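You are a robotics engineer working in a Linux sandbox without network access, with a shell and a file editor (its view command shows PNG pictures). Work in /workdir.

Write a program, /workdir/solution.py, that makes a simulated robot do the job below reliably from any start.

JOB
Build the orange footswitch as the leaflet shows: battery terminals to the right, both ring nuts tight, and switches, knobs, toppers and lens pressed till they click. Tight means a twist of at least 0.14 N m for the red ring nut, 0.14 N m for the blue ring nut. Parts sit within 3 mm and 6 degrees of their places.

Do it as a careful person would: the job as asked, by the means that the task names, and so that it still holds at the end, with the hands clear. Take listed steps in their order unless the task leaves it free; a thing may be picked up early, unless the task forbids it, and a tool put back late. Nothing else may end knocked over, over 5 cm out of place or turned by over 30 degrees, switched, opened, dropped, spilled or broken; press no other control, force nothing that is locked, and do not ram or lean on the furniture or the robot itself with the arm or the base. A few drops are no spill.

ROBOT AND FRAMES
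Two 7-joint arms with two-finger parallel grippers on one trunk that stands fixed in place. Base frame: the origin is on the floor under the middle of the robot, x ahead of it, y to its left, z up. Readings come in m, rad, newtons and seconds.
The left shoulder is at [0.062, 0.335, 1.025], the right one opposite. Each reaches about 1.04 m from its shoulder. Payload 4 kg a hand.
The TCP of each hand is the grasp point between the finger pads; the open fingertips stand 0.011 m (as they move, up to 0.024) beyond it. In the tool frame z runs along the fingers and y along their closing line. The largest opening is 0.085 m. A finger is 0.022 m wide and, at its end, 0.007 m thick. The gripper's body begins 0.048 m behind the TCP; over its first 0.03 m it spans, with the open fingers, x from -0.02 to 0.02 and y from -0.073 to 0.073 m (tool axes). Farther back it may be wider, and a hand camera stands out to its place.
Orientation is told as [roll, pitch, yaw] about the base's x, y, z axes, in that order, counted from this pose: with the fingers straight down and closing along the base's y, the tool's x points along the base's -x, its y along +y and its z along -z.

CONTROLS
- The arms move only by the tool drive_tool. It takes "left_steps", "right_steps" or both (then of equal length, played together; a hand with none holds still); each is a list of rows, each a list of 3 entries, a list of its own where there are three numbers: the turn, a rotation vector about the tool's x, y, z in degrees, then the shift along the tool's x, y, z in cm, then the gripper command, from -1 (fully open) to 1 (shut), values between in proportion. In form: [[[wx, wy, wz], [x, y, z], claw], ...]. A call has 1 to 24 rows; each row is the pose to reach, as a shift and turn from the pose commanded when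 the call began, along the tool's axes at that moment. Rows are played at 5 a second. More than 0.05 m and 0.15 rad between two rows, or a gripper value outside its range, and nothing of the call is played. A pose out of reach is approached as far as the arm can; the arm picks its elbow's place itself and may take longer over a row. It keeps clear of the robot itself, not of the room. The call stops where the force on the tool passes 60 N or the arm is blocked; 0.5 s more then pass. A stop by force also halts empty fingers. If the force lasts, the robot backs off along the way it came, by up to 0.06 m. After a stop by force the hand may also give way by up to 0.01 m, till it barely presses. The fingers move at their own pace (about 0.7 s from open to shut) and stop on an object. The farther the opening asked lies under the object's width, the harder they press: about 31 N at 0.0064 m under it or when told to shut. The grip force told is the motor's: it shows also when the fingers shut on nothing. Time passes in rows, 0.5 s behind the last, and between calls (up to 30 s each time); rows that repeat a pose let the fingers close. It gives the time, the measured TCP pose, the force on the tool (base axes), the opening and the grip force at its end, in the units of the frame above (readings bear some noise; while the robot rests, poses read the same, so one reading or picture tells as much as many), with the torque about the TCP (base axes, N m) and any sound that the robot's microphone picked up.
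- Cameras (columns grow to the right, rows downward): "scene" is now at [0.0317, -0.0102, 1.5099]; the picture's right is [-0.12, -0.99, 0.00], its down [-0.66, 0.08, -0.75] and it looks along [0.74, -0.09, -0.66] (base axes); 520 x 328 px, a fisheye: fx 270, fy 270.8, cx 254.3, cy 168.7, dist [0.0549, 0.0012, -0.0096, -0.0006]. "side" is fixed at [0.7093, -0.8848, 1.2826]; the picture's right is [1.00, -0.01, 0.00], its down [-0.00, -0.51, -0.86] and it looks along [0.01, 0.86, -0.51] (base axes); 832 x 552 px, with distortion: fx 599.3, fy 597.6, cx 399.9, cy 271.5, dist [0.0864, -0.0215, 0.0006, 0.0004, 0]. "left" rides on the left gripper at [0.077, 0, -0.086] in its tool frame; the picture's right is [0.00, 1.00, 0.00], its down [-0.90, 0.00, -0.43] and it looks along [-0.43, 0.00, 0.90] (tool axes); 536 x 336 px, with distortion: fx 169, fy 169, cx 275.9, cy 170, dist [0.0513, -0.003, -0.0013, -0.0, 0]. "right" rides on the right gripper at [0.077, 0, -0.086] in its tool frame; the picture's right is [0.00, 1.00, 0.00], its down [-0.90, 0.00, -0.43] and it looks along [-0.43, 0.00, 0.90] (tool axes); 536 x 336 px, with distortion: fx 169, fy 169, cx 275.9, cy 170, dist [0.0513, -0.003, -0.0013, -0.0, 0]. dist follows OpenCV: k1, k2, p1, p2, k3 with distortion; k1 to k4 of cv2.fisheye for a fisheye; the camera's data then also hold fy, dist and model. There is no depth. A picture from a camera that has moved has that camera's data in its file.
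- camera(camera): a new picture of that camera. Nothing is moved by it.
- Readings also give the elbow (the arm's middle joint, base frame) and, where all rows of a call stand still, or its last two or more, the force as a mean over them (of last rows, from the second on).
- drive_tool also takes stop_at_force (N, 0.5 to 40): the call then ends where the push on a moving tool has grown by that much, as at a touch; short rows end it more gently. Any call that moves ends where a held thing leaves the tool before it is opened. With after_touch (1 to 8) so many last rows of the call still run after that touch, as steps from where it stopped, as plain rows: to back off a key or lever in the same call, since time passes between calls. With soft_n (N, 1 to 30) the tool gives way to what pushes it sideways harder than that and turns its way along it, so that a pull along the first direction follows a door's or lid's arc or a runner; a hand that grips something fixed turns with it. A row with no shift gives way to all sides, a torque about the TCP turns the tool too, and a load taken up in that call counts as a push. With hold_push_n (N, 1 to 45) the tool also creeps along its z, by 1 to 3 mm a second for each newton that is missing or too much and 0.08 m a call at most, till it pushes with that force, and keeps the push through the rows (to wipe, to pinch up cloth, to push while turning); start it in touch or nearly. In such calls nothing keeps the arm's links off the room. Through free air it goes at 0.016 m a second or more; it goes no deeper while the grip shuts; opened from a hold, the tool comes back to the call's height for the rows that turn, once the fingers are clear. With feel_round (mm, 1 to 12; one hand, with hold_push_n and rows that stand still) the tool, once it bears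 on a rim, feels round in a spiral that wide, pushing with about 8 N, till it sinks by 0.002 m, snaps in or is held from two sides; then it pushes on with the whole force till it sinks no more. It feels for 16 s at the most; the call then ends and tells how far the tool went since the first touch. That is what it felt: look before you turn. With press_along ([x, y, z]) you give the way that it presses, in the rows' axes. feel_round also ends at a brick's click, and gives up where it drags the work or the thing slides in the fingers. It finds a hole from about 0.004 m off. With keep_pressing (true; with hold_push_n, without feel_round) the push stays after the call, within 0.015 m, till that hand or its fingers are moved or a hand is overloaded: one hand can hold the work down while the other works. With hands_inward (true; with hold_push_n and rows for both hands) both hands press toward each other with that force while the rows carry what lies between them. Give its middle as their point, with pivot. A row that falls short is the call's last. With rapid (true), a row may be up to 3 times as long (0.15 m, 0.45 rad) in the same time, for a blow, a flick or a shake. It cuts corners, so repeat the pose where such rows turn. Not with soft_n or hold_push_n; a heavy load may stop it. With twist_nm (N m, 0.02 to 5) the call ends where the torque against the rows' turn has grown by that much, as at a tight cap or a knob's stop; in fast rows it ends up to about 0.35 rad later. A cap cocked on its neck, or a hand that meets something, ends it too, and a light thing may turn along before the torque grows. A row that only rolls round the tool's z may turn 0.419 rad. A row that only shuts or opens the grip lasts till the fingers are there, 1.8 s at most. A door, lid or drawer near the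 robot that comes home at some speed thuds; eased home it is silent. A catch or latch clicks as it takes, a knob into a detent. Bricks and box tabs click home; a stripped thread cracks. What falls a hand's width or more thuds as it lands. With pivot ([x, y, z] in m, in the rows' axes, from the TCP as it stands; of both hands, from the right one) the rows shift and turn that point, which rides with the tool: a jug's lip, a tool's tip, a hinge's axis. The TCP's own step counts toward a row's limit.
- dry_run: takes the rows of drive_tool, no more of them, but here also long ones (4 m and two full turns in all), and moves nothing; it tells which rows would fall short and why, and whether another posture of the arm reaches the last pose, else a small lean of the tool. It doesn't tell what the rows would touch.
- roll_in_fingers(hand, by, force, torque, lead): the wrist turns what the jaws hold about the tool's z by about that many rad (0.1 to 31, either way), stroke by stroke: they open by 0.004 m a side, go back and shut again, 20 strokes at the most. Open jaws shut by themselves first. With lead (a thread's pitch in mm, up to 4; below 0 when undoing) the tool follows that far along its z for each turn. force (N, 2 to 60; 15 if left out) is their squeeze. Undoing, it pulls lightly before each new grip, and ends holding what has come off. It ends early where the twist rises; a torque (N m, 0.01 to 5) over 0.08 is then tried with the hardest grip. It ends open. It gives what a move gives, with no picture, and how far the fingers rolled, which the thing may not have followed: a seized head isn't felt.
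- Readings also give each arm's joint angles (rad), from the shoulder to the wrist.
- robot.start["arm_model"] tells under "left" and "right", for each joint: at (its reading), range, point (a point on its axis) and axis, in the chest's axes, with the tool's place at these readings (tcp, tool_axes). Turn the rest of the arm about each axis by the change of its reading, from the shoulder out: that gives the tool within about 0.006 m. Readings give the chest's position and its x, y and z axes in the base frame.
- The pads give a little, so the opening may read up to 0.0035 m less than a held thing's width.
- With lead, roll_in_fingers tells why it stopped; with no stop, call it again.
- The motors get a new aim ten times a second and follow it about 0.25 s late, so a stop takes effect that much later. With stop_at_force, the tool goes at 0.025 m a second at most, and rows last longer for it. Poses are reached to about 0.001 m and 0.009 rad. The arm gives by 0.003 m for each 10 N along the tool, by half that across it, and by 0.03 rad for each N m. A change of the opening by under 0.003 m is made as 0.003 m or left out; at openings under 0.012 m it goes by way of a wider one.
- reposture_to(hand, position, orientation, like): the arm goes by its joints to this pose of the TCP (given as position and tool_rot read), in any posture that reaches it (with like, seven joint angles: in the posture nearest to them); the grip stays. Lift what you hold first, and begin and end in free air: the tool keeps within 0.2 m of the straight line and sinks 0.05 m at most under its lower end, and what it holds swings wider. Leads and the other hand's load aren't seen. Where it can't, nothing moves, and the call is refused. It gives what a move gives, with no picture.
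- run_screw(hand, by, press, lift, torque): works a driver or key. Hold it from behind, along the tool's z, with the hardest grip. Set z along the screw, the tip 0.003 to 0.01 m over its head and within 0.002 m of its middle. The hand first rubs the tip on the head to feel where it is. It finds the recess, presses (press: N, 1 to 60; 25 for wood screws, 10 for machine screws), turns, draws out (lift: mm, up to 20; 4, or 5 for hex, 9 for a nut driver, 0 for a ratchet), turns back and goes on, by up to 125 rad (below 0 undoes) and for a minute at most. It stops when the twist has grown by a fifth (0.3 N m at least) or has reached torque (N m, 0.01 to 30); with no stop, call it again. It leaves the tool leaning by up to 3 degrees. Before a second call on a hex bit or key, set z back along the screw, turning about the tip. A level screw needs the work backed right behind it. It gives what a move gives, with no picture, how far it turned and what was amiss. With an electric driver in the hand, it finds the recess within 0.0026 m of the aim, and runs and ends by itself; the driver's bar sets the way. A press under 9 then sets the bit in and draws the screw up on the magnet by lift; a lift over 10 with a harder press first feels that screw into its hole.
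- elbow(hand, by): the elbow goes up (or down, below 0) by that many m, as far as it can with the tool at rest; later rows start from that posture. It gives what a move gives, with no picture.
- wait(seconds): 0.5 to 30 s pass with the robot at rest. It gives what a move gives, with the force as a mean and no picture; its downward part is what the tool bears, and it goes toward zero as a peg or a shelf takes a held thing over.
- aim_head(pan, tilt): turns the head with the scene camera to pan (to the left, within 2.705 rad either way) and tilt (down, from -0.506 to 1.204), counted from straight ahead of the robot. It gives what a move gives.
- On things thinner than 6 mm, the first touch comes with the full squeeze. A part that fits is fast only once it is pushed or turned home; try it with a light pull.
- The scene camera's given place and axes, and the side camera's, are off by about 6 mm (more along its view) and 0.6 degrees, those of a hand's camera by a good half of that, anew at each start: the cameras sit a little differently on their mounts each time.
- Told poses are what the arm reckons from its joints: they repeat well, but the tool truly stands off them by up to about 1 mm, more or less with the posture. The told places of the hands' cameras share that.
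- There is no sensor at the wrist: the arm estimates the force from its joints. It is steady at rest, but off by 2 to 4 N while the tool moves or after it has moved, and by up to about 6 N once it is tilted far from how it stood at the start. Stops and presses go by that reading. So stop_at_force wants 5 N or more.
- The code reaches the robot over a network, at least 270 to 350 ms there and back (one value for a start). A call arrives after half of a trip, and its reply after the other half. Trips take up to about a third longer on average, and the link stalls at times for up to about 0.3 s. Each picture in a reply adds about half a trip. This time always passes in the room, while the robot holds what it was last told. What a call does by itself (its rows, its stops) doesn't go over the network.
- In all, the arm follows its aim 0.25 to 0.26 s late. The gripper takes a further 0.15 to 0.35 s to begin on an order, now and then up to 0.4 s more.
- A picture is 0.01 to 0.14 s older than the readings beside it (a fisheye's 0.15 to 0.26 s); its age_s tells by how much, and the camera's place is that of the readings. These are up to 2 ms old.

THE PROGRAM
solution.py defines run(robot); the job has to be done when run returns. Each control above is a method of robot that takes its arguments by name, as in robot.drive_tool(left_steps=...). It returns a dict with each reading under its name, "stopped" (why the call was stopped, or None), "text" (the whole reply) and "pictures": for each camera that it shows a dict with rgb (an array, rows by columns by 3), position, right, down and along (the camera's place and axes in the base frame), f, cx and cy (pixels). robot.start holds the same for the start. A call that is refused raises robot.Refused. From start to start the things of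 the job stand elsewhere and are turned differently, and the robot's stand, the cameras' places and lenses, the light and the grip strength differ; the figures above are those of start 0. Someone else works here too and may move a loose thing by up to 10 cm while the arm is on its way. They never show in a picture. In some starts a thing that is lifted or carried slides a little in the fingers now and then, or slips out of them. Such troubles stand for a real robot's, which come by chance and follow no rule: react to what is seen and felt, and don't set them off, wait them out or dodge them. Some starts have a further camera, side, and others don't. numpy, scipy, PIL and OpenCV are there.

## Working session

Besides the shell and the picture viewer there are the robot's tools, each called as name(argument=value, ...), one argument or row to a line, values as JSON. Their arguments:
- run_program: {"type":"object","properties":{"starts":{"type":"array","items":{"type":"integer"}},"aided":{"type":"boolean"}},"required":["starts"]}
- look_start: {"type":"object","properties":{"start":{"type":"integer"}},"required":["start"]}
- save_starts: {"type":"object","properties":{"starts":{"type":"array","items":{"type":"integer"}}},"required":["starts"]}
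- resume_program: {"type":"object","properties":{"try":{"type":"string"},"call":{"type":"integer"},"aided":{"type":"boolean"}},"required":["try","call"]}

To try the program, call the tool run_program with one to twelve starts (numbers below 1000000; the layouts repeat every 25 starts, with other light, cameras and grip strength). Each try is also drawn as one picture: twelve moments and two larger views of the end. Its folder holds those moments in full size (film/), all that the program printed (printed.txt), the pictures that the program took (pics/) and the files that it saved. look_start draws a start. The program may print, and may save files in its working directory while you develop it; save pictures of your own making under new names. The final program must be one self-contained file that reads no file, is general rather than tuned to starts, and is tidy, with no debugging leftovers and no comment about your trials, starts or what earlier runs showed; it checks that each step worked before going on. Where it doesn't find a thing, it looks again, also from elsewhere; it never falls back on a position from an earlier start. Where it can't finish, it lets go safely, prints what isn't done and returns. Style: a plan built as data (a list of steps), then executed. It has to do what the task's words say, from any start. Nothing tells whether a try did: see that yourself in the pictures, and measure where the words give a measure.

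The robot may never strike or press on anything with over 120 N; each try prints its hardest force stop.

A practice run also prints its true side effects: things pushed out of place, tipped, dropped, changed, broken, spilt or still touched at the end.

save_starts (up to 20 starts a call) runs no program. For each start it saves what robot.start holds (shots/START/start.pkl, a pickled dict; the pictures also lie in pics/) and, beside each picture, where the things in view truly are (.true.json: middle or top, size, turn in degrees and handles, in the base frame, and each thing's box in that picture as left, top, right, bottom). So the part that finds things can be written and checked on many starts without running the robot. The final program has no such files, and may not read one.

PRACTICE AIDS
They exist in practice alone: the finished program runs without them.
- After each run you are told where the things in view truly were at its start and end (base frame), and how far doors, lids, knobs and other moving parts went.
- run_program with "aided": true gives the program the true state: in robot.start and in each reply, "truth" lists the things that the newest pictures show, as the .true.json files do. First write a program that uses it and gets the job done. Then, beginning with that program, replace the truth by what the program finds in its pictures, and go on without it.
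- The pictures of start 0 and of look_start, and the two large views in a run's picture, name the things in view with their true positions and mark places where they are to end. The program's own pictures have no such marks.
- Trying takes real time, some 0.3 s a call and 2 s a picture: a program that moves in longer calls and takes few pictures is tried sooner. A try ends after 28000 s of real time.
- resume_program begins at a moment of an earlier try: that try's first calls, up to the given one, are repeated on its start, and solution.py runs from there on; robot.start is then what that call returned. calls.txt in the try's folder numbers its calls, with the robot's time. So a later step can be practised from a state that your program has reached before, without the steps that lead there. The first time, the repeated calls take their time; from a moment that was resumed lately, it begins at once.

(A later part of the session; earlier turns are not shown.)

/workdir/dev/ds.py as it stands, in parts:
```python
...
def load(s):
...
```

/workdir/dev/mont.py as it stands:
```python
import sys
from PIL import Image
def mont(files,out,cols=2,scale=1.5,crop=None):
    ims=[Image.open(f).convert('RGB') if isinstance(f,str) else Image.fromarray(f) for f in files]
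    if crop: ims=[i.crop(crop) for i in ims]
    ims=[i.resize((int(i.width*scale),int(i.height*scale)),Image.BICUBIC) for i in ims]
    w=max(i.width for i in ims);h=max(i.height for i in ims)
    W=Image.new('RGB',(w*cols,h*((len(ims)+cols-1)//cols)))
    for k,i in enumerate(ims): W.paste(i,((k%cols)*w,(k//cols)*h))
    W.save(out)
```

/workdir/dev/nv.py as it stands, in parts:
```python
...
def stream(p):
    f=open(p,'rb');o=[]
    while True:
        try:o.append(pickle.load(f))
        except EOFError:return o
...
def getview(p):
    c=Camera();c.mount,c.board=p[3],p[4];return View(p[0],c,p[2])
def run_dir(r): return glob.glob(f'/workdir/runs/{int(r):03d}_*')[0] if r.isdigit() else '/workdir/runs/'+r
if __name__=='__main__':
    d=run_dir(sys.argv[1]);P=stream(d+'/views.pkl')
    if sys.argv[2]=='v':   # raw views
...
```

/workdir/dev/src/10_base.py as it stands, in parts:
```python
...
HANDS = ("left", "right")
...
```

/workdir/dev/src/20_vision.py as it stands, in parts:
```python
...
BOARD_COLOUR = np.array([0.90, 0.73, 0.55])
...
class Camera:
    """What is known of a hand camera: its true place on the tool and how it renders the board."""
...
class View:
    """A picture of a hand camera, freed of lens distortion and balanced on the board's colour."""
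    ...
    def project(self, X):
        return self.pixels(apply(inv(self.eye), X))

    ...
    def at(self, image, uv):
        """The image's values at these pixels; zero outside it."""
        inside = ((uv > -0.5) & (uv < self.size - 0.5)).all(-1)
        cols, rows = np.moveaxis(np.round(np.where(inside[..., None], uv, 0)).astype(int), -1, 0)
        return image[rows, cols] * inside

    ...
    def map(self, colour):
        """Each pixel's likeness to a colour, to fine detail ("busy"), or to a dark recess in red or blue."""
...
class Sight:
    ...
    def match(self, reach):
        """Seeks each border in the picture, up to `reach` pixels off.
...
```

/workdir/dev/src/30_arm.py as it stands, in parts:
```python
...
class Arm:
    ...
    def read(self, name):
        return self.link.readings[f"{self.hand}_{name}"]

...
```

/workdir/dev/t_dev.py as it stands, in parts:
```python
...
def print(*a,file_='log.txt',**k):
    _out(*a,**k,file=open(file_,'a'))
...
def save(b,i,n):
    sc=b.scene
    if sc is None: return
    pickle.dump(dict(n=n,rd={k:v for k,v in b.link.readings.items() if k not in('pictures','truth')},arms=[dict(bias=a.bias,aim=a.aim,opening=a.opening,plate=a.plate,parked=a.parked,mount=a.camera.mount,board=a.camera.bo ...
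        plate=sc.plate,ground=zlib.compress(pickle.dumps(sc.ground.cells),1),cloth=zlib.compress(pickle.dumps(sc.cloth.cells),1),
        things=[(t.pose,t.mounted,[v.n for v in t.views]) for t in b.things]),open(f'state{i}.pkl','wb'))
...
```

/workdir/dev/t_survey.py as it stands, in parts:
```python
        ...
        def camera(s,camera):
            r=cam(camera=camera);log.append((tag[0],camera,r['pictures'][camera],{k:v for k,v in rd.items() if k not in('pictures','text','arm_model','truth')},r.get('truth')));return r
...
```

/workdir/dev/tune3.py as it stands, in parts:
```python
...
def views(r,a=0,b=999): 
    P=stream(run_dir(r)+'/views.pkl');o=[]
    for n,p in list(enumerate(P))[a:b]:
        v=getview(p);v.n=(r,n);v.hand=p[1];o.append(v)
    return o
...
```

View /workdir/dev/a.png

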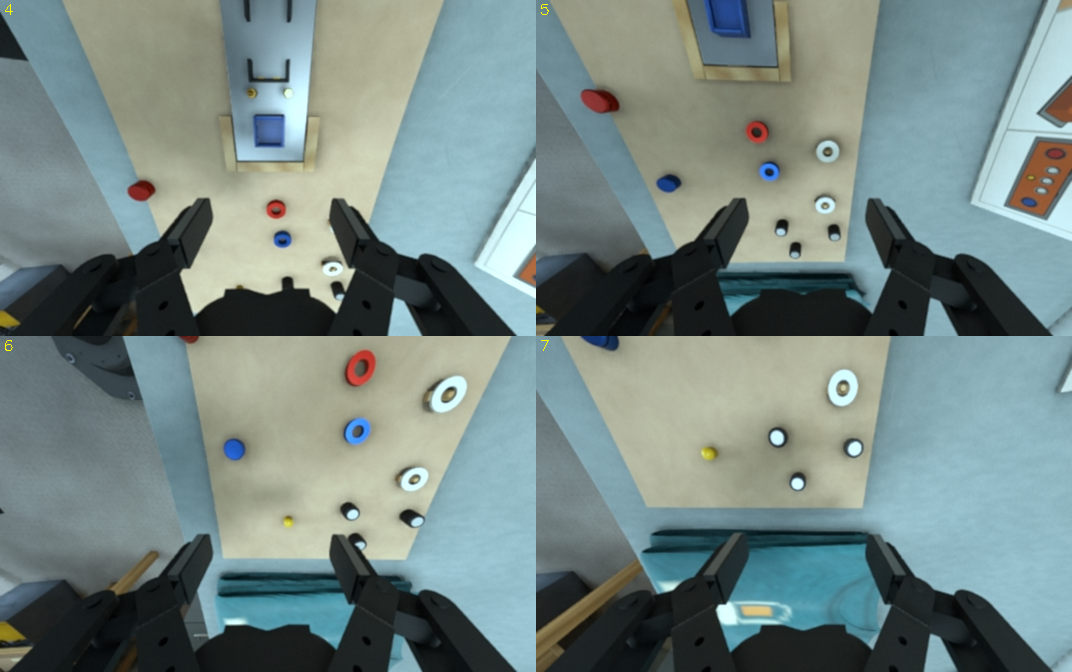

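```bash
cd /workdir/dev; cat > w1.py <<'E'
from nv import *
d=run_dir('018_start330');P=stream(d+'/views.pkl')
ims=[]
for n in (5,6):
    v=getview(P[n]);print(v.camera.board)
    ims.append(np.hstack([(np.clip(v.rgb,0,1)*255).astype(np.uint8),np.repeat((v.map('white')*255).astype(np.uint8)[...,None],3,2)]))
    hsv=cv2.cvtColor(cv2.GaussianBlur(v.rgb,(0,0),.6),cv2.COLOR_RGB2HSV)
    for nm,(x,y) in dict(w=(440,60),b=(300,60),t=(500,200)).items(): print(n,nm,hsv[y-2:y+3,x-2:x+3].reshape(-1,3).mean(0))
Image.fromarray(np.vstack(ims)).save('a.png')
E
python3 w1.py; grep -n "seek\|washer" /workdir/runs/018_start330/log.txt | head -60
```

```text
[0.77 0.62 0.47]
5 w [192.35   0.26   0.77]
5 b [65.76  0.14  0.75]
5 t [160.81   0.17   0.56]
[0.77 0.62 0.47]
6 w [114.93   0.21   0.47]
6 b [65.16  0.14  0.78]
6 t [193.28   0.26   0.95]
8:washer (0.5492,-0.6291,0.7667) up [-0.  0.  1.] yaw 2
9:washer False
64:  survey washer False
65:  survey washer False
132:  survey washer False
133:  survey washer False
152:seek cover [0.61 0.11 0.76] False
153:seek cover [0.61 0.11 0.76] False
157:  survey washer False
158:  survey washer False
175:seek cover [0.61 0.17 0.76] (0.6087,0.1055,0.7772) up [-0.  0.  1.] yaw -93
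185:  survey washer False
186:  survey washer False
208:===== 5 washer call 410 clock 918.8 real 1200 cpu 74
209:seek washer [ 0.55 -0.63  0.76] False
210:seek washer [ 0.55 -0.63  0.76] False
211:seek washer [ 0.56 -0.58  0.76] False
212:seek washer [ 0.7  -0.58  0.76] False
213:seek washer [ 0.56 -0.42  0.76] False
214:seek washer [ 0.7  -0.42  0.76] False
215:seek washer [ 0.84 -0.58  0.76] False
216:seek washer [ 0.84 -0.42  0.76] False
217:seek washer [ 0.56 -0.26  0.76] False
218:seek washer [ 0.7  -0.26  0.76] False
219:seek washer [ 0.84 -0.26  0.76] False
220:seek washer [ 0.56 -0.1   0.76] False
221:seek washer [ 0.7  -0.1   0.76] False
222:seek washer [ 0.84 -0.1   0.76] False
223:seek washer [0.56 0.06 0.76] False
224:seek washer [0.7  0.06 0.76] False
225:seek washer [0.84 0.06 0.76] False
226:seek washer [0.56 0.22 0.76] False
227:seek washer [0.7  0.22 0.76] False
228:seek washer [0.84 0.22 0.76] False
229:seek washer [0.56 0.38 0.76] False
230:seek washer [0.7  0.38 0.76] False
231:seek washer [0.84 0.38 0.76] False
232:Setback with the washer: the washer isn't to be found
233:  survey washer False
234:  survey washer False
243:seek washer [ 0.55 -0.63  0.76] False
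244:seek washer [ 0.55 -0.63  0.76] False
245:seek washer [ 0.56 -0.58  0.76] False
246:seek washer [ 0.7  -0.58  0.76] False
247:seek washer [ 0.56 -0.42  0.76] False
248:seek washer [ 0.7  -0.42  0.76] False
249:seek washer [ 0.84 -0.58  0.76] False
250:seek washer [ 0.84 -0.42  0.76] False
251:seek washer [ 0.56 -0.26  0.76] False
252:seek washer [ 0.7  -0.26  0.76] False
253:seek washer [ 0.84 -0.26  0.76] False
254:seek washer [ 0.56 -0.1   0.76] False
255:seek washer [ 0.7  -0.1   0.76] False
256:seek washer [ 0.84 -0.1   0.76] False
257:seek washer [0.56 0.06 0.76] False
258:seek washer [0.7  0.06 0.76] False
259:seek washer [0.84 0.06 0.76] False
260:seek washer [0.56 0.22 0.76] False
261:seek washer [0.7  0.22 0.76] False
262:seek washer [0.84 0.22 0.76] False
```

View /workdir/dev/a.png

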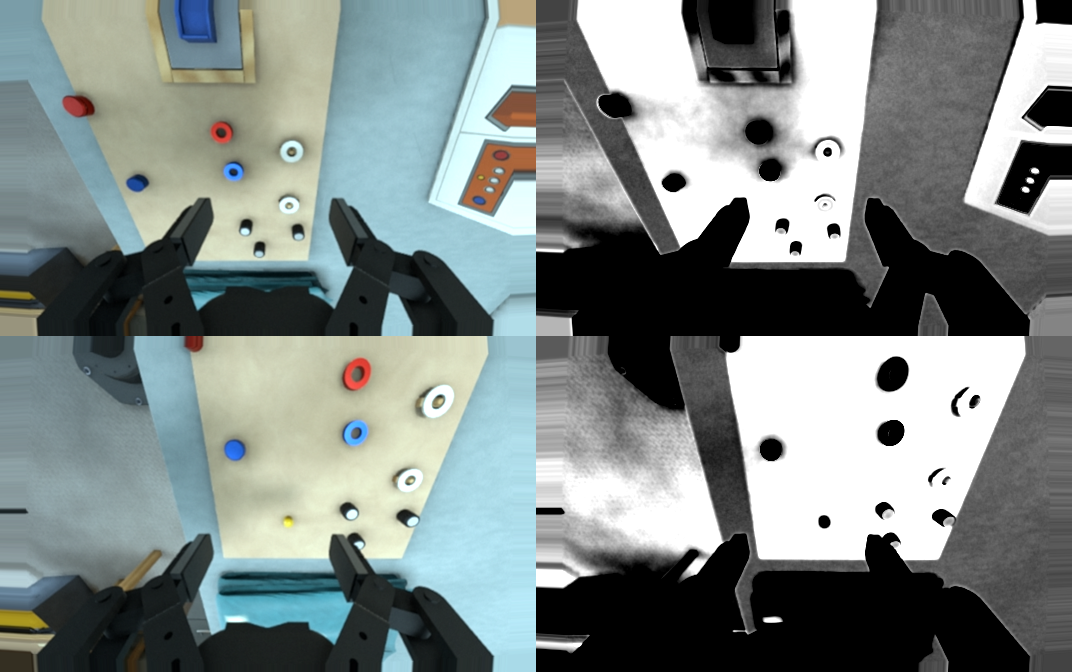

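```bash
cd /workdir/dev; ls /workdir/shots | wc -l; ls /workdir/shots | tr '\n' ' '; ls /workdir/runs | tr '\n' ' '; du -sh /workdir/runs; df -h /workdir | tail -1; cat > w2.py <<'E'
from nv import *
for d in sorted(glob.glob('/workdir/runs/01[678]_*')):
    try: f=open(d+'/views.pkl','rb')
    except: continue
    P=[pickle.load(f) for _ in range(15)] if 1 else 0
    o=d.split('/')[-1]
    for h in HANDS:
        p=[p for p in P if p[1]==h]
        if not p: continue
        v=getview(p[0]);raw=v.rgb*v.camera.board/BOARD_COLOUR
        X=np.array([[x,y,.757] for x in np.arange(.57,.81,.01) for y in np.arange(-.3,.3,.01)]);uv=v.project(X);ok=v.at(v.free,uv)>0
        c=np.median(np.stack([v.at(raw[...,i],uv[ok]) for i in range(3)],1),0)
        hsv=cv2.cvtColor(c[None,None].astype(np.float32),cv2.COLOR_RGB2HSV)[0,0]
        o+=f' | {h[0]} {c} hsv {hsv} was {p[0][4]}'
    print(o)
E
python3 w2.py
```

```text
45
0 1 10 1001 1003 1005 1007 1009 1012 1014 1016 1018 1020 1021 1022 1023 11 12 13 14 15 16 17 18 19 2 20 2012 2014 2020 2022 21 22 23 24 3 3022 4 4022 5 5022 6 7 8 9 003_start0 004_start0 005_start0 006_start1 006_start2 007_start0 008_start11 008_start14 008_start19 008_start20 008_start22 008_start24 008_start3 008_start5 010_start5 011_start5 012_start5 013_start5 014_start5 015_start5 016_start102 016_start111 016_start120 017_start100 017_start1007 017_start101 017_start103 017_start106 017_start109 017_start112 017_start114 017_start119 017_start122 017_start5 018_start1007 018_start104 018_start108 018_start110 018_start112 018_start113 018_start115 018_start116 018_start119 018_start122 018_start305 018_start330 3.3G	/workdir/runs
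/dev/vda        252G  4.9G   77G   7% /
016_start102 | l [0.46 0.4  0.32] hsv [34.08  0.32  0.46] was [0.47 0.4  0.31] | r [0.59 0.51 0.41] hsv [32.61  0.31  0.59] was [0.62 0.53 0.43]
016_start111 | l [0.83 0.7  0.56] hsv [31.3   0.33  0.83] was [0.84 0.68 0.52] | r [0.76 0.63 0.52] hsv [27.54  0.32  0.76] was [0.82 0.68 0.56]
016_start120 | l [0.64 0.57 0.47] hsv [33.67  0.27  0.64] was [0.63 0.53 0.43] | r [0.6  0.5  0.41] hsv [29.36  0.31  0.6 ] was [0.73 0.61 0.5 ]
017_start100 | l [0.69 0.57 0.41] hsv [33.9   0.41  0.69] was [0.7  0.55 0.39] | r [0.63 0.5  0.36] hsv [31.78  0.43  0.63] was [0.74 0.6  0.42]
017_start1007 | l [0.89 0.77 0.62] hsv [32.62  0.31  0.89] was [0.89 0.74 0.59] | r [0.81 0.67 0.54] hsv [29.87  0.33  0.81] was [0.95 0.8  0.64]
017_start101 | l [0.82 0.71 0.57] hsv [33.65  0.31  0.82] was [0.78 0.67 0.53] | r [0.74 0.62 0.48] hsv [33.08  0.35  0.74] was [0.86 0.73 0.56]
017_start103 | l [0.68 0.56 0.44] hsv [29.81  0.35  0.68] was [0.67 0.55 0.42] | r [0.6  0.5  0.39] hsv [31.4   0.36  0.6 ] was [0.68 0.57 0.44]
017_start106 | l [0.78 0.65 0.52] hsv [29.14  0.34  0.78] was [0.77 0.63 0.49] | r [0.75 0.61 0.48] hsv [29.94  0.35  0.75] was [0.86 0.71 0.56]
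017_start109 | l [0.74 0.65 0.56] hsv [29.69  0.24  0.74] was [0.75 0.65 0.55] | r [0.72 0.61 0.51] hsv [27.74  0.3   0.72] was [0.86 0.72 0.59]
017_start112 | l [0.62 0.54 0.43] hsv [33.61  0.3   0.62] was [0.62 0.52 0.41] | r [0.68 0.58 0.47] hsv [33.06  0.31  0.68] was [0.73 0.63 0.51]
017_start114 | l [0.78 0.66 0.53] hsv [31.96  0.33  0.78] was [0.77 0.65 0.51] | r [0.73 0.59 0.46] hsv [30.12  0.37  0.73] was [0.84 0.69 0.53]
017_start119 | l [0.8  0.67 0.52] hsv [32.36  0.36  0.8 ] was [0.79 0.64 0.48] | r [0.66 0.54 0.41] hsv [31.47  0.38  0.66] was [0.78 0.64 0.49]
017_start122 | l [0.82 0.73 0.59] hsv [36.62  0.28  0.82] was [0.83 0.72 0.57] | r [0.81 0.69 0.56] hsv [32.61  0.31  0.81] was [0.93 0.8  0.63]
017_start5 | l [0.57 0.47 0.36] hsv [31.04  0.37  0.57] was [0.59 0.48 0.36] | r [0.56 0.43 0.34] hsv [24.5   0.38  0.56] was [0.6  0.5  0.38]
018_start1007 | l [0.89 0.77 0.62] hsv [32.48  0.3   0.89] was [0.89 0.75 0.59] | r [0.8  0.67 0.54] hsv [29.82  0.33  0.8 ] was [0.95 0.8  0.64]
018_start104 | l [0.73 0.61 0.48] hsv [31.06  0.34  0.73] was [0.73 0.6  0.47] | r [0.64 0.52 0.41] hsv [28.8   0.36  0.64] was [0.69 0.56 0.44]
018_start108 | l [0.71 0.65 0.54] hsv [39.09  0.24  0.71] was [0.73 0.64 0.52] | r [0.74 0.6  0.47] hsv [27.91  0.36  0.74] was [0.87 0.7  0.55]
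018_start110 | l [0.88 0.72 0.54] hsv [31.89  0.39  0.88] was [0.87 0.7  0.51] | r [0.88 0.67 0.48] hsv [28.23  0.45  0.88] was [1.02 0.79 0.56]
018_start112 | l [0.67 0.58 0.47] hsv [33.02  0.3   0.67] was [0.67 0.56 0.45] | r [0.61 0.52 0.42] hsv [32.7   0.31  0.61] was [0.65 0.56 0.45]
018_start113 | l [0.53 0.43 0.32] hsv [31.32  0.41  0.53] was [0.54 0.44 0.32] | r [0.62 0.5  0.37] hsv [31.16  0.4   0.62] was [0.66 0.54 0.39]
018_start115 | l [0.69 0.55 0.41] hsv [30.81  0.4   0.69] was [0.71 0.56 0.41] | r [0.58 0.46 0.34] hsv [29.23  0.42  0.58] was [0.64 0.51 0.37]
018_start116 | l [0.69 0.59 0.46] hsv [33.26  0.33  0.69] was [0.72 0.59 0.45] | r [0.52 0.44 0.34] hsv [31.71  0.35  0.52] was [0.61 0.51 0.39]
018_start119 | l [0.8  0.67 0.51] hsv [32.63  0.36  0.8 ] was [0.79 0.64 0.48] | r [0.66 0.54 0.41] hsv [31.23  0.38  0.66] was [0.78 0.64 0.49]
018_start122 | l [0.8  0.72 0.58] hsv [38.42  0.28  0.8 ] was [0.83 0.72 0.57] | r [0.8  0.69 0.55] hsv [33.13  0.32  0.8 ] was [0.93 0.8  0.63]
018_start305 | l [0.68 0.59 0.48] hsv [34.92  0.29  0.68] was [0.7  0.6  0.48] | r [0.62 0.49 0.39] hsv [25.47  0.37  0.62] was [0.7  0.59 0.45]
018_start330 | l [0.73 0.61 0.47] hsv [31.71  0.36  0.73] was [0.73 0.6  0.45] | r [0.6  0.57 0.5 ] hsv [44.14  0.16  0.6 ] was [0.77 0.62 0.47]
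```

save_starts(
  starts=[6000,6001,6002,6003,6004,6005,6006,6007,6008,6009,6010,6011,6012,6013,6014,6015,6016,6017,6018,6019],
)

```text
shots/6000: start.pkl, pics/000_scene.true.json, pics/000_right.true.json, pics/000_left.true.json, pics/000_side.true.json
shots/6001: start.pkl, pics/000_scene.true.json, pics/000_right.true.json, pics/000_left.true.json, pics/000_side.true.json
shots/6002: start.pkl, pics/000_scene.true.json, pics/000_right.true.json, pics/000_left.true.json, pics/000_side.true.json
shots/6003: start.pkl, pics/000_scene.true.json, pics/000_right.true.json, pics/000_left.true.json, pics/000_side.true.json
shots/6004: start.pkl, pics/000_scene.true.json, pics/000_right.true.json, pics/000_left.true.json, pics/000_side.true.json
shots/6005: start.pkl, pics/000_scene.true.json, pics/000_right.true.json, pics/000_left.true.json, pics/000_side.true.json
shots/6006: start.pkl, pics/000_scene.true.json, pics/000_right.true.json, pics/000_left.true.json, pics/000_side.true.json
shots/6007: start.pkl, pics/000_scene.true.json, pics/000_right.true.json, pics/000_left.true.json, pics/000_side.true.json
shots/6008: start.pkl, pics/000_scene.true.json, pics/000_right.true.json, pics/000_left.true.json, pics/000_side.true.json
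shots/6009: start.pkl, pics/000_scene.true.json, pics/000_right.true.json, pics/000_left.true.json, pics/000_side.true.json
shots/6010: start.pkl, pics/000_scene.true.json, pics/000_right.true.json, pics/000_left.true.json, pics/000_side.true.json
shots/6011: start.pkl, pics/000_scene.true.json, pics/000_right.true.json, pics/000_left.true.json, pics/000_side.true.json
shots/6012: start.pkl, pics/000_scene.true.json, pics/000_right.true.json, pics/000_left.true.json, pics/000_side.true.json
shots/6013: start.pkl, pics/000_scene.true.json, pics/000_right.true.json, pics/000_left.true.json, pics/000_side.true.json
shots/6014: start.pkl, pics/000_scene.true.json, pics/000_right.true.json, pics/000_left.true.json, pics/000_side.true.json
shots/6015: start.pkl, pics/000_scene.true.json, pics/000_right.true.json, pics/000_left.true.json, pics/000_side.true.json
shots/6016: start.pkl, pics/000_scene.true.json, pics/000_right.true.json, pics/000_left.true.json, pics/000_side.true.json
shots/6017: start.pkl, pics/000_scene.true.json, pics/000_right.true.json, pics/000_left.true.json, pics/000_side.true.json
shots/6018: start.pkl, pics/000_scene.true.json, pics/000_right.true.json, pics/000_left.true.json, pics/000_side.true.json
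shots/6019: start.pkl, pics/000_scene.true.json, pics/000_right.true.json, pics/000_left.true.json, pics/000_side.true.json
```

```bash
ls /workdir/shots/6000 /workdir/shots/6000/pics
```

```text
/workdir/shots/6000:
pics
start.pkl

/workdir/shots/6000/pics:
000_left.json
000_left.png
000_left.true.json
000_right.json
000_right.png
000_right.true.json
000_scene.json
000_scene.png
000_scene.true.json
000_side.json
000_side.png
000_side.true.json
```

save_starts(
  starts=[6020,6021,6022,6023,6024,6025,6026,6027,6028,6029,6030,6031,6032,6033,6034,6035,6036,6037,6038,6039],
)

```text
shots/6020: start.pkl, pics/000_scene.true.json, pics/000_right.true.json, pics/000_left.true.json, pics/000_side.true.json
shots/6021: start.pkl, pics/000_scene.true.json, pics/000_right.true.json, pics/000_left.true.json, pics/000_side.true.json
shots/6022: start.pkl, pics/000_scene.true.json, pics/000_right.true.json, pics/000_left.true.json, pics/000_side.true.json
shots/6023: start.pkl, pics/000_scene.true.json, pics/000_right.true.json, pics/000_left.true.json, pics/000_side.true.json
shots/6024: start.pkl, pics/000_scene.true.json, pics/000_right.true.json, pics/000_left.true.json, pics/000_side.true.json
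shots/6025: start.pkl, pics/000_scene.true.json, pics/000_right.true.json, pics/000_left.true.json, pics/000_side.true.json
shots/6026: start.pkl, pics/000_scene.true.json, pics/000_right.true.json, pics/000_left.true.json, pics/000_side.true.json
shots/6027: start.pkl, pics/000_scene.true.json, pics/000_right.true.json, pics/000_left.true.json, pics/000_side.true.json
shots/6028: start.pkl, pics/000_scene.true.json, pics/000_right.true.json, pics/000_left.true.json, pics/000_side.true.json
shots/6029: start.pkl, pics/000_scene.true.json, pics/000_right.true.json, pics/000_left.true.json, pics/000_side.true.json
shots/6030: start.pkl, pics/000_scene.true.json, pics/000_right.true.json, pics/000_left.true.json, pics/000_side.true.json
shots/6031: start.pkl, pics/000_scene.true.json, pics/000_right.true.json, pics/000_left.true.json, pics/000_side.true.json
shots/6032: start.pkl, pics/000_scene.true.json, pics/000_right.true.json, pics/000_left.true.json, pics/000_side.true.json
shots/6033: start.pkl, pics/000_scene.true.json, pics/000_right.true.json, pics/000_left.true.json, pics/000_side.true.json
shots/6034: start.pkl, pics/000_scene.true.json, pics/000_right.true.json, pics/000_left.true.json, pics/000_side.true.json
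shots/6035: start.pkl, pics/000_scene.true.json, pics/000_right.true.json, pics/000_left.true.json, pics/000_side.true.json
shots/6036: start.pkl, pics/000_scene.true.json, pics/000_right.true.json, pics/000_left.true.json, pics/000_side.true.json
shots/6037: start.pkl, pics/000_scene.true.json, pics/000_right.true.json, pics/000_left.true.json, pics/000_side.true.json
shots/6038: start.pkl, pics/000_scene.true.json, pics/000_right.true.json, pics/000_left.true.json, pics/000_side.true.json
shots/6039: start.pkl, pics/000_scene.true.json, pics/000_right.true.json, pics/000_left.true.json, pics/000_side.true.json
```

save_starts(
  starts=[6040,6041,6042,6043,6044,6045,6046,6047,6048,6049,6050,6051,6052,6053,6054,6055,6056,6057,6058,6059],
)

```text
shots/6040: start.pkl, pics/000_scene.true.json, pics/000_right.true.json, pics/000_left.true.json, pics/000_side.true.json
shots/6041: start.pkl, pics/000_scene.true.json, pics/000_right.true.json, pics/000_left.true.json, pics/000_side.true.json
shots/6042: start.pkl, pics/000_scene.true.json, pics/000_right.true.json, pics/000_left.true.json, pics/000_side.true.json
shots/6043: start.pkl, pics/000_scene.true.json, pics/000_right.true.json, pics/000_left.true.json, pics/000_side.true.json
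shots/6044: start.pkl, pics/000_scene.true.json, pics/000_right.true.json, pics/000_left.true.json, pics/000_side.true.json
shots/6045: start.pkl, pics/000_scene.true.json, pics/000_right.true.json, pics/000_left.true.json, pics/000_side.true.json
shots/6046: start.pkl, pics/000_scene.true.json, pics/000_right.true.json, pics/000_left.true.json, pics/000_side.true.json
shots/6047: start.pkl, pics/000_scene.true.json, pics/000_right.true.json, pics/000_left.true.json, pics/000_side.true.json
shots/6048: start.pkl, pics/000_scene.true.json, pics/000_right.true.json, pics/000_left.true.json, pics/000_side.true.json
shots/6049: start.pkl, pics/000_scene.true.json, pics/000_right.true.json, pics/000_left.true.json, pics/000_side.true.json
shots/6050: start.pkl, pics/000_scene.true.json, pics/000_right.true.json, pics/000_left.true.json, pics/000_side.true.json
shots/6051: start.pkl, pics/000_scene.true.json, pics/000_right.true.json, pics/000_left.true.json, pics/000_side.true.json
shots/6052: start.pkl, pics/000_scene.true.json, pics/000_right.true.json, pics/000_left.true.json, pics/000_side.true.json
shots/6053: start.pkl, pics/000_scene.true.json, pics/000_right.true.json, pics/000_left.true.json, pics/000_side.true.json
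shots/6054: start.pkl, pics/000_scene.true.json, pics/000_right.true.json, pics/000_left.true.json, pics/000_side.true.json
shots/6055: start.pkl, pics/000_scene.true.json, pics/000_right.true.json, pics/000_left.true.json, pics/000_side.true.json
shots/6056: start.pkl, pics/000_scene.true.json, pics/000_right.true.json, pics/000_left.true.json, pics/000_side.true.json
shots/6057: start.pkl, pics/000_scene.true.json, pics/000_right.true.json, pics/000_left.true.json, pics/000_side.true.json
shots/6058: start.pkl, pics/000_scene.true.json, pics/000_right.true.json, pics/000_left.true.json, pics/000_side.true.json
shots/6059: start.pkl, pics/000_scene.true.json, pics/000_right.true.json, pics/000_left.true.json, pics/000_side.true.json
```

```bash
cd /workdir/dev; cat > w3.py <<'E'
from vt import *
import os
rows=[]
for s in sorted(int(a) for a in os.listdir('/workdir/shots')):
    st=pickle.load(open(f'/workdir/shots/{s}/start.pkl','rb'))
    for h in HANDS:
        p=st['pictures'][h];c=Camera();v=View(p,c,.085);raw=v.rgb*c.board/BOARD_COLOUR
        X=np.array([[x,y,.757] for x in np.arange(.57,.81,.01) for y in np.arange(-.3,.3,.01)]);uv=v.project(X);ok=v.at(v.free,uv)>0
        if ok.sum()<50: print(s,h,'no board',st[h+'_position'].round(2),st[h+'_tool_rot'].round(2));continue
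        m=np.median(np.stack([v.at(raw[...,i],uv[ok]) for i in range(3)],1),0)
        hsv=cv2.cvtColor(m[None,None].astype(np.float32),cv2.COLOR_RGB2HSV)[0,0]
        rows.append((s,h,*hsv,ok.sum(),(p['rgb']>=254).any(-1).mean()))
A=np.array([r[2:] for r in rows]);print(len(A));print(np.percentile(A,[0,2,10,50,90,98,100],axis=0))
for r in rows:
    if not(25<r[2]<40 and .24<r[3]<.46 and .42<r[4]<.93): print(r[0],r[1],np.array(r[2:]))
E
python3 w3.py
```

```text
210
[[  23.5     0.      0.48  378.      0.  ]
 [  25.74    0.26    0.56  461.92    0.  ]
 [  27.82    0.3     0.59 1028.9     0.  ]
 [  30.8     0.36    0.72 1219.5     0.  ]
 [  33.88    0.41    0.87 1294.1     0.01]
 [  36.84    0.44    0.97 1321.64    0.07]
 [  61.5     0.47    1.   1362.      0.9 ]]
22 left [  27.43    0.35    0.94 1130.      0.05]
22 right [ 61.5   0.    1.  612.    0.9]
1012 right [ 31.65   0.37   0.97 407.     0.01]
1021 left [  28.45    0.47    0.69 1262.      0.  ]
1021 right [  27.46    0.47    0.63 1139.      0.  ]
1022 right [  28.6     0.34    0.96 1151.      0.07]
6003 right [ 29.88   0.41   0.98 543.     0.09]
6019 right [  37.58    0.22    0.62 1104.      0.  ]
6024 right [ 31.16   0.3    0.94 653.     0.03]
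6028 right [ 34.2    0.36   0.99 665.     0.05]
6029 right [ 32.3    0.28   0.94 597.     0.01]
6030 left [  28.97    0.4     1.   1199.      0.09]
6055 left [  24.14    0.39    0.68 1221.      0.  ]
6055 right [  23.5     0.43    0.55 1221.      0.  ]
6056 right [ 35.63   0.2    0.83 454.     0.  ]
6059 right [  25.2     0.47    0.94 1259.      0.07]
```

```bash
cd /workdir/dev; awk '/===== 4/,/===== 6/' /workdir/runs/018_start110/log.txt | cut -c1-170 | head -50; grep -n "" /workdir/runs/018_start110/replies.txt | awk -F: '$1>=205 && $1<=235' | cut -c1-260
```

```text
===== 4 cover call 213 clock 483.8 real 569 cpu 29
examine cover 2 0.87 (0.8493,0.0301,0.7743) up [ 0.08 -0.09  0.99] yaw -130
   TRUE orange cover [ 0.3 -0.9  0.3] tilt 7 6.9 yaw -129.0 -129.6 [0.745, 0.803]
examine cover 3 0.93 (0.8493,0.0300,0.7740) up [ 0.07 -0.09  0.99] yaw -129
   TRUE orange cover [ 0.3 -1.   0. ] tilt 7 6.7 yaw -129.0 -129.4 [0.745, 0.803]
plan cost 2.5 18.4 False
move right (0.843,0.020,0.789) 226/38/-7 False
hover 1.03 (0.8492,0.0306,0.7740) up [ 0.07 -0.09  0.99] yaw -130 [-0.1  0.6  0. ]
grip 58.1 [ 0.2 -0.  -0.2] [0.  0.3 0. ]
stop (0.598,-0.074,0.790) 270/42/0
in hand 0.84 0.89 [-1.   0.2  1.9] [-0.2 -4.3  0.3] 62.0
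   truth orange cover [-2.4  2.5  8.6] tilt 18 4.1 yaw -91.0 -89.7
  call 237 stopped in row 1 (right hand): the force on the tool passed its limit at 69 N (the readings are from after the []
Setback with the cover: the right arm was stopped: stopped in row 1 (right hand): the force on the tool passed its limit at 69 N (the readings are from after the stop); t
  survey cover (0.8513,0.0237,0.7734) up [ 0.07 -0.08  0.99] yaw -132
  survey washer (0.7864,-0.3706,0.7662) up [-0.  0.  1.] yaw 2
  survey washer (0.7880,-0.2900,0.7662) up [-0.  0.  1.] yaw -4
  survey red ring nut (0.7136,-0.0350,0.7666) up [ 0.99 -0.13  0.09] yaw 56
  survey blue ring nut (0.6961,-0.3357,0.7612) up [-0.  0.  1.] yaw 2
  survey knob (0.7513,-0.4792,0.7662) up [-0.  0.  1.] yaw -4
  survey knob (0.8236,-0.4077,0.7662) up [-0. -0.  1.] yaw 2
  survey knob (0.6488,-0.4803,0.7662) up [-0.  0.  1.] yaw -2
  survey red topper (0.6225,-0.2049,0.7632) up [-0.  0.  1.] yaw -3
  survey blue topper (0.5965,-0.3688,0.7632) up [-0.  0.  1.] yaw 2
  survey lens (0.6001,-0.4108,0.7635) up [1. 0. 0.] yaw -84
examine cover 2 0.91 (0.8516,0.0247,0.7738) up [ 0.08 -0.08  0.99] yaw -132
   TRUE orange cover [ 0.6 -0.3 -0.2] tilt 6 6.2 yaw -132.0 -131.9 [0.745, 0.803]
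examine cover 3 0.93 (0.8514,0.0249,0.7738) up [ 0.07 -0.08  0.99] yaw -132
   TRUE orange cover [ 0.4 -0.1 -0.1] tilt 6 6.4 yaw -132.0 -132.0 [0.745, 0.803]
plan cost 2.6 17.4 False
move right (0.846,0.019,0.789) 225/28/2 False
hover 1.02 (0.8511,0.0248,0.7738) up [ 0.07 -0.08  0.99] yaw -132 [-0.4 -0.1  0. ]
grip 58.1 [-7.   0.   0.1] [0.  0.8 0. ]
stop (0.598,-0.070,0.791) 270/32/0
  call 284 stopped in row 5 (right hand): the held thing left the tool; the commanded pose is now the measured one []
Setback with the cover: the cover slipped in the fingers
  survey cover (0.8545,0.0215,0.7736) up [ 0.08 -0.07  0.99] yaw -137
  survey washer (0.7860,-0.2905,0.7692) up [-0.01  0.02  1.  ] yaw -5
  survey washer (0.7858,-0.3707,0.7689) up [0.   0.02 1.  ] yaw -2
  survey red ring nut (0.7460,-0.2454,0.7612) up [-0.  0.  1.] yaw -7
  survey blue ring nut (0.6961,-0.3357,0.7612) up [-0.  0.  1.] yaw 3
  survey knob (0.8231,-0.4075,0.7681) up [0.02 0.01 1.  ] yaw -2
  survey knob (0.7515,-0.4794,0.7662) up [-0.  0.  1.] yaw -2
  survey knob (0.6489,-0.4805,0.7662) up [-0.  0.  1.] yaw -2
  survey red topper (0.6226,-0.2049,0.7632) up [-0.  0.  1.] yaw 7
  survey blue topper (0.5966,-0.3688,0.7632) up [-0.  0.  1.] yaw -2
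  survey lens (0.6000,-0.4107,0.7635) up [1. 0. 0.] yaw -88
examine cover 2 0.91 (0.8547,0.0225,0.7736) up [ 0.08 -0.07  0.99] yaw -137
   TRUE orange cover [ 0.7 -0.5 -0.4] tilt 6 6.0 yaw -136.0 -136.9 [0.745, 0.802]
examine cover 3 0.93 (0.8547,0.0226,0.7736) up [ 0.08 -0.07  0.99] yaw -137
205:205  right_steps=3 stop_at_force=20 |t 467.7 [0.6815, 0.1049, 0.7991] [0.0, 0.248, -1.571] [1.2, -0.2, -2.4] [0.15, 0.23, -0.17] 0.0439 41.2
206:206  right_steps=16 |t 471.9 [0.6969, -0.1056, 0.8532] [-0.005, 0.239, -1.573] [1.0, 1.6, -0.5] [-0.21, 0.25, 0.02] 0.0439 41.5
207:  view 50 right (0.696,-0.106,0.854) 270/14/0
208:208  right_steps=2 |t 474.1 [0.6967, -0.104, 0.8129] [-0.005, 0.239, -1.573] [0.4, -0.7, 1.2] [0.12, 0.23, -0.02] 0.0439 40.9
209:209  right_steps=9 stop_at_force=7 |t 476.7 [0.6973, -0.1038, 0.801] [-0.003, 0.241, -1.572] [-0.4, -0.8, 2.9] [0.05, 0.12, 0.17] 0.0439 41.5 stopped in row 9 (right hand): the force on the tool changed by as much as was asked; the commanded pose now lies 
210:210  right_steps=1 |t 478.2 [0.6973, -0.1037, 0.801] [-0.003, 0.241, -1.572] [-0.3, -0.5, 2.1] [-0.01, 0.13, 0.17] 0.0548 0.1
211:211  right_steps=9 stop_at_force=20 |t 480.9 [0.6966, -0.103, 0.8437] [-0.003, 0.241, -1.572] [-0.4, 0.3, 0.2] [-0.1, 0.03, -0.23] 0.0548 0.2
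212:212  right_steps=8 |t 483.8 [0.6966, -0.1043, 0.8089] [0.0, -0.002, -1.569] [0.2, -0.7, 0.3] [0.17, 0.06, -0.01] 0.0848 0.0
213:  view 51 right (0.696,-0.104,0.810) 270/0/0
214:214  right_steps=18 |t 488.9 [0.6822, -0.5009, 0.8917] [0.002, 0.0, -3.14] [1.1, 0.1, 1.0] [-0.04, 0.28, 0.03] 0.0848 0.2
215:215  left_steps=18 |t 493.6 [0.8352, 0.0598, 0.8111] [-0.343, 0.001, 1.574] [-0.1, -1.5, 1.2] [0.22, 0.1, 0.23] 0.0851 0.1
216:  view 52 left (0.835,0.060,0.811) 90/0/-20
217:217  left_steps=22 |t 499.9 [0.8136, 0.0114, 0.8181] [0.249, 0.242, -2.326] [1.6, -0.2, 0.3] [0.05, 0.32, 0.15] 0.0851 0.0
218:218  left_steps=1 |t 501.0 [0.8136, 0.0115, 0.8182] [0.249, 0.242, -2.326] [1.7, -0.1, 0.4] [0.06, 0.34, 0.14] 0.0851 0.0
219:  view 53 left (0.814,0.011,0.818) 227/14/14
220:220  left_steps=22 |t 507.3 [0.8418, 0.0234, 0.8515] [-0.558, -0.199, 1.271] [0.5, -1.9, 1.4] [0.18, 0.23, -0.01] 0.0851 0.0
221:221  left_steps=13 |t 510.9 [0.867, 0.03, 0.8523] [-0.002, -0.693, 0.003] [0.5, -1.0, 0.9] [0.21, 0.02, 0.05] 0.0851 0.0
222:222 elbow hand=left by=0.2 |t 513.0 [0.8673, 0.0298, 0.8527] [-0.002, -0.693, 0.002] [1.3, -0.9, 1.2] [0.23, 0.21, 0.13] 0.0851 0.1 left hand out of reach, approached as far as the arm can: row 1
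223:223  left_steps=1 |t 514.3 [0.8668, 0.0299, 0.8518] [0.009, -0.7, -0.005] [0.7, -1.1, 1.0] [0.16, 0.16, 0.09] 0.0851 0.0
224:  view 54 left (0.868,0.030,0.852) 0/-40/1
225:225  left_steps=22 |t 521.2 [0.6977, 0.2765, 0.8885] [-0.019, 0.061, 2.871] [0.5, -0.7, 0.9] [0.03, 0.25, 0.2] 0.0851 0.1
226:226  left_steps=4 |t 522.9 [0.6814, 0.2998, 0.8917] [-0.003, 0.0, 3.138] [0.4, -1.2, -0.4] [0.16, 0.1, -0.02] 0.0851 0.1
227:227  right_steps=19 |t 528.0 [0.8467, 0.0182, 0.8374] [-0.122, 0.653, -2.34] [-1.2, -0.5, -0.6] [0.08, -0.05, -0.08] 0.0686 0.1
228:  view 55 right (0.846,0.018,0.838) 226/37/-7
229:229  right_steps=3 |t 530.1 [0.8459, 0.0178, 0.8339] [-0.115, 0.658, -2.335] [-0.1, -0.9, -0.3] [0.27, 0.16, -0.01] 0.0686 0.0
230:230  right_steps=9 stop_at_force=10 |t 532.8 [0.8432, 0.0206, 0.7878] [-0.115, 0.658, -2.335] [-1.3, -0.8, 0.1] [0.04, 0.16, 0.03] 0.0686 0.1
231:231  right_steps=1 |t 534.8 [0.8432, 0.0208, 0.7893] [-0.117, 0.658, -2.335] [-1.0, -0.9, 0.0] [-0.03, 0.16, -0.12] 0.0581 42.3
232:232  right_steps=3 stop_at_force=20 |t 536.2 [0.8446, 0.02, 0.8072] [-0.115, 0.661, -2.335] [-1.2, -0.1, 1.4] [-0.17, -0.04, -0.38] 0.0581 5.1
233:233  right_steps=18 |t 541.4 [0.5936, -0.0684, 0.8365] [0.058, 0.752, -1.516] [-17.1, 0.3, 37.3] [-0.29, -1.02, -0.27] 0.062 41.4
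234:234 elbow hand=right by=0.2 |t 543.3 [0.5941, -0.0682, 0.8366] [0.057, 0.756, -1.517] [-17.6, -0.3, 36.7] [-0.14, -1.02, -0.19] 0.062 41.7 right hand out of reach, approached as far as the arm can: row 1
235:235  right_steps=1 |t 544.4 [0.5943, -0.0682, 0.8363] [0.063, 0.756, -1.513] [-18.9, 0.0, 39.3] [-0.16, -1.09, -0.19] 0.062 41.8
```

```bash
cd /workdir/dev; cat > sl1.py <<'E'
import re,glob,sys
# gripper force low while something is between the fingers
for d in sorted(glob.glob('/workdir/runs/01[678]_*')):
    out=[]
    try: L=open(d+'/replies.txt').read().split('\n')
    except: continue
    prev={}
    for l in L:
        m=re.match(r'(\d+)  ?(\w*)steps=(\d+).*\|t ([\d.]+) (\[.*?\]) (\[.*?\]) (\[.*?\]) (\[.*?\]) ([\d.]+) ([\d.]+)',l)
        if not m: continue
        h=m[2];w,f=float(m[9]),float(m[10])
        if h in prev and prev[h][1]>15 and f<15 and abs(w-prev[h][0])<.002 and w>.005: out.append(f'{m[1]}:w{w*1e3:.0f}f{f:.0f}')
        prev[h]=(w,f)
    print(d.split('/')[-1],*out)
E
python3 sl1.py
```

```text
016_start102
016_start111
016_start120
017_start100
017_start1007
017_start101
017_start103
017_start106
017_start109
017_start112
017_start114
017_start119
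017_start122
017_start5
018_start1007
018_start104
018_start108
018_start110 232:w58f5
018_start112
018_start113
018_start115
018_start116
018_start119
018_start122
018_start305
018_start330
```

```bash
cd /workdir/dev; for r in 017_start109 018_start110; do echo $r; grep -a "=====\|^in hand\|  truth\|Setb" /workdir/runs/$r/log.txt | cut -c1-110 | awk '/=====/{st=$2;next} /^in hand/{a=$0;next} /truth/{print st,a,$0;next} {print st,$0}' | sed 's/  */ /g'; done
```

```text
017_start109
0 in hand 0.92 0.92 [-0.2 0.1 0.6] [ 0. -0.5 0. ] 26.4 truth green battery [-0.7 0. -1.1] tilt 0 0.6 yaw -90.0 -89.9
1 in hand 0.8 0.96 [0.5 0. 1.3] [-0. -1.7 0. ] 20.9 truth red stomp switch [-0.4 0.3 2.7] tilt 1 1.5 yaw -112.0 -112.3
1 in hand 1.02 1.03 [ 0.1 -0. 0.3] [ 0. -0.1 -0. ] 20.9 truth red stomp switch [-1. 0.3 1.9] tilt 0 0.3 yaw -180.0 0.1
2 Setback with the blue switch: the fingers met something at the blue switch
2 Setback with the blue switch: the fingers met something at the blue switch
2 in hand 0.85 0.93 [ 1.2 -0. 0.4] [ 0. -0.7 -0. ] 21.1 truth blue stomp switch [-0.2 -1.7 -0.3] tilt 90 89.1 yaw -180.0 78.6
2 in hand 1.02 1.05 [ 0.8 -0.1 0.9] [ 0. 1.7 -0. ] 21.1 truth blue stomp switch [-0.3 -0.2 1. ] tilt 1 1.8 yaw -90.0 179.9
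3 Setback with the card: the card slipped in the fingers
3 in hand 0.8 0.81 [0.2 0. 1.3] [0. 0.3 0.1] 44.0 truth circuit card [-0.7 0.3 -1.4] tilt 0 0.3 yaw -90.0 -90.2
4 in hand 0.79 0.79 [-0.1 0. 0.6] [0. 0.1 0.1] 58.1 truth orange cover [-0.3 -0.6 0.7] tilt 0 0.3 yaw -90.0 -90.1
5 in hand 0.77 0.78 [-0.3 0.1 -0. ] [-0. 0.6 -0. ] 26.0 truth nylon washer [-1.3 -0.3 0.2] tilt 1 0.6 yaw -58.0 29.8
6 in hand 0.35 0.35 [ 0. -0. 0.4] [ 0. -0. -0.] 26.4 truth nylon washer [-1.8 0.5 -0.4] tilt 0 0.2 yaw -123.0 -29.9
7 in hand 0.94 0.96 [-0.1 0. -0.6] [-0. -1.3 -0. ] 23.5 truth red ring nut [-1.2 0.2 0.5] tilt 0 1.2 yaw -86.0 15.1
8 in hand 0.81 0.83 [-0.5 -0. -0.1] [-0. -0.6 -0. ] 23.5 truth blue ring nut [-1.7 0.3 -0.9] tilt 1 0.5 yaw -10.0 29.8
9 in hand 0.62 0.63 [-0.4 0. 0.7] [ 0. -0.9 0. ] 18.7 truth fluted knob [-0.5 1.1 -1.3] tilt 0 1.1 yaw -149.0 15.1
10 in hand 0.67 0.68 [-0.5 -0.2 0.1] [ 0. -0.4 -0. ] 18.7 truth fluted knob [-0.8 0.7 -0.3] tilt 0 0.4 yaw 177.0 -89.8
11 in hand 0.94 0.94 [-0.1 0. -1.1] [-0. -0.3 -0. ] 18.7 truth fluted knob [-0.5 -0. 0.3] tilt 0 0.2 yaw -158.0 75.5
12 in hand 0.97 0.97 [ 0.3 -0. -0.8] [ 0. 0.2 -0. ] 22.0 truth red switch topper [ 0.4 -0.1 0.1] tilt 0 0.4 yaw -33.0 15.4
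13 in hand 0.93 0.93 [-0.3 0. 0.5] [-0. 0.2 0. ] 21.6 truth blue switch topper [-0.6 -0. 0.2] tilt 0 0.2 yaw 20.0 30.0
14 in hand 0.71 0.72 [-0.3 -0. -0.1] [ 0. -0.3 -0. ] 12.8 truth yellow lens [-1.2 -0.2 0.3] tilt 0 0.1 yaw 177.0 15.0
018_start110
0 in hand 0.57 0.56 [0.1 0. 0.4] [-0. 0.1 0. ] 26.4 truth green battery [ 0.5 -15.4 1.4] tilt 2 0.1 yaw 90.0 -90.3
0 in hand 0.82 0.91 [0.2 0. 0.9] [ 0. -1. 0.] 26.4 truth green battery [-0.3 -0.7 -0.1] tilt 1 1.3 yaw -90.0 -89.7
1 in hand 0.96 0.97 [ 0.1 -0. 0. ] [ 0. -2. -0.] 20.8 truth red stomp switch [-0.1 -0.7 3.6] tilt 0 2.0 yaw -135.0 -134.9
1 in hand 0.93 0.98 [-0.5 -0. -1.2] [-0. 0.6 0.1] 21.1 truth red stomp switch [-1.5 -1.2 2.1] tilt 0 0.8 yaw 180.0 0.2
2 in hand 0.95 1.0 [ 0.2 -0. -0.9] [ 0. 1.9 -0. ] 21.1 truth blue stomp switch [-0. -0.3 1.5] tilt 0 2.0 yaw 90.0 89.8
2 in hand 1.01 1.03 [-0.3 0. -0.8] [-0. 0.4 0. ] 20.8 truth blue stomp switch [-1.5 -1.1 1.5] tilt 0 0.6 yaw 0.0 -89.8
3 in hand 0.57 0.58 [-0.8 0.1 0.2] [-0. 0.3 -0. ] 43.9 truth circuit card [-0.7 -1. 1.5] tilt 1 0.2 yaw -90.0 -90.0
4 in hand 0.84 0.89 [-1. 0.2 1.9] [-0.2 -4.3 0.3] 62.0 truth orange cover [-2.4 2.5 8.6] tilt 18 4.1 yaw -91.0 -89.7
4 Setback with the cover: the right arm was stopped: stopped in row 1 (right hand): the force on the tool passed
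4 Setback with the cover: the cover slipped in the fingers
4 in hand 1.0 1.01 [-0.3 -0. -1.9] [-0. 0. 0.] 58.1 truth orange cover [-0.3 -0.7 0.9] tilt 2 0.1 yaw -90.0 -90.0
4 Setback with the cover: something is in the way of putting the cover down
4 in hand 0.77 0.8 [ 0.2 -0.2 3.8] [ 0. -1.3 -0.1] 58.1 truth orange cover [-0.9 4.3 9.2] tilt 14 0.6 yaw -90.0 -89.6
4 Setback with the cover: something is in the way of putting the cover down
4 in hand 1.02 1.04 [-0.5 -0.2 -1.1] [-0.1 0.2 -0. ] 58.1 truth orange cover [-0.4 -0.6 2.4] tilt 0 0.3 yaw -90.0 -90.1
4 in hand 0.93 0.96 [ 0.1 -0. -0.6] [-0. 1.4 -0. ] 58.1 truth orange cover [-0.2 -1.3 0.5] tilt 0 1.3 yaw -90.0 -90.4
5 in hand 0.57 0.57 [-0.2 -0. 0.1] [-0. 0.2 0. ] 25.1 truth nylon washer [ 0.1 -1.1 1.1] tilt 0 0.5 yaw -70.0 15.0
6 in hand 0.21 0.31 [-0.8 0. -2.3] [-0. -0.2 -0. ] 25.1 truth nylon washer [ 0.2 -1. 1.4] tilt 0 0.2 yaw -5.0 89.9
7 in hand 0.93 0.93 [-0. 0. -0.2] [ 0. -1.2 0. ] 22.1 truth red ring nut [-0.3 -0.8 0.2] tilt 0 1.3 yaw -127.0 15.0
8 in hand 0.83 0.84 [-0.2 0. 0.1] [ 0. -1. -0.] 23.8 truth blue ring nut [-0.7 -0.8 0.5] tilt 1 0.8 yaw -33.0 30.2
9 in hand 0.58 0.61 [-0.6 -0. -0.1] [ 0. -0.9 -0. ] 18.5 truth fluted knob [-0.7 -0.5 0.8] tilt 0 0.9 yaw 60.0 15.1
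9 Setback with the knob: the knob hasn't clicked
9 in hand 0.9 0.89 [-0. -0. -0.3] [ 0. 0.1 -0. ] 18.5 truth fluted knob [-0.5 -0.3 0.9] tilt 1 1.1 yaw 105.0 -45.0
9 Setback with the knob: something is in the way of putting the knob down
9 Setback with the knob: no way to move the knob was found
9 in hand 0.93 0.96 [-0.2 0. -0.4] [0. 0.4 0. ] 18.8 truth fluted knob [-0.1 -1.2 1.8] tilt 0 0.4 yaw 55.0 -120.0
9 in hand 0.83 0.86 [-0.5 0. -0.6] [-0. -0.4 0. ] 18.8 truth fluted knob [-0.7 -1.2 1.3] tilt 0 0.4 yaw 134.0 75.0
9 in hand 0.82 0.83 [-0.2 0. -0.4] [-0. -0.6 0. ] 18.8 truth fluted knob [-1. -1. 0.3] tilt 1 0.3 yaw 134.0 75.1
9 in hand 0.9 0.9 [-0.2 0. -0. ] [-0. 0.7 0. ] 18.8 truth fluted knob [-0.7 -1. 0.6] tilt 1 0.6 yaw 134.0 74.7
9 Setback with the knob: the knob doesn't go onto its seat
9 in hand 0.83 0.9 [-0.4 -0. -0.8] [-0. 0.1 0. ] 18.8 truth fluted knob [-0.3 -1. 1.5] tilt 0 0.1 yaw 48.0 0.1
9 in hand 0.87 0.87 [-0. 0.1 -0.1] [ 0. -0.1 0. ] 18.8 truth fluted knob [-0.9 -1.4 1.1] tilt 1 0.1 yaw 47.0 -0.7
9 in hand 0.87 0.87 [-0. 0. -0.5] [ 0. -0.6 -0. ] 18.8 truth fluted knob [-0.7 -1. 1.3] tilt 1 0.6 yaw 48.0 0.4
9 Setback with the knob: the knob hasn't clicked
9 in hand 0.57 0.61 [-0.3 -0.1 -0.6] [-0. 0.7 -0. ] 18.8 truth fluted knob [-0.2 -1.1 1. ] tilt 2 1.2 yaw -137.0 90.0
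9 Setback with the knob: something is in the way of putting the knob down
```

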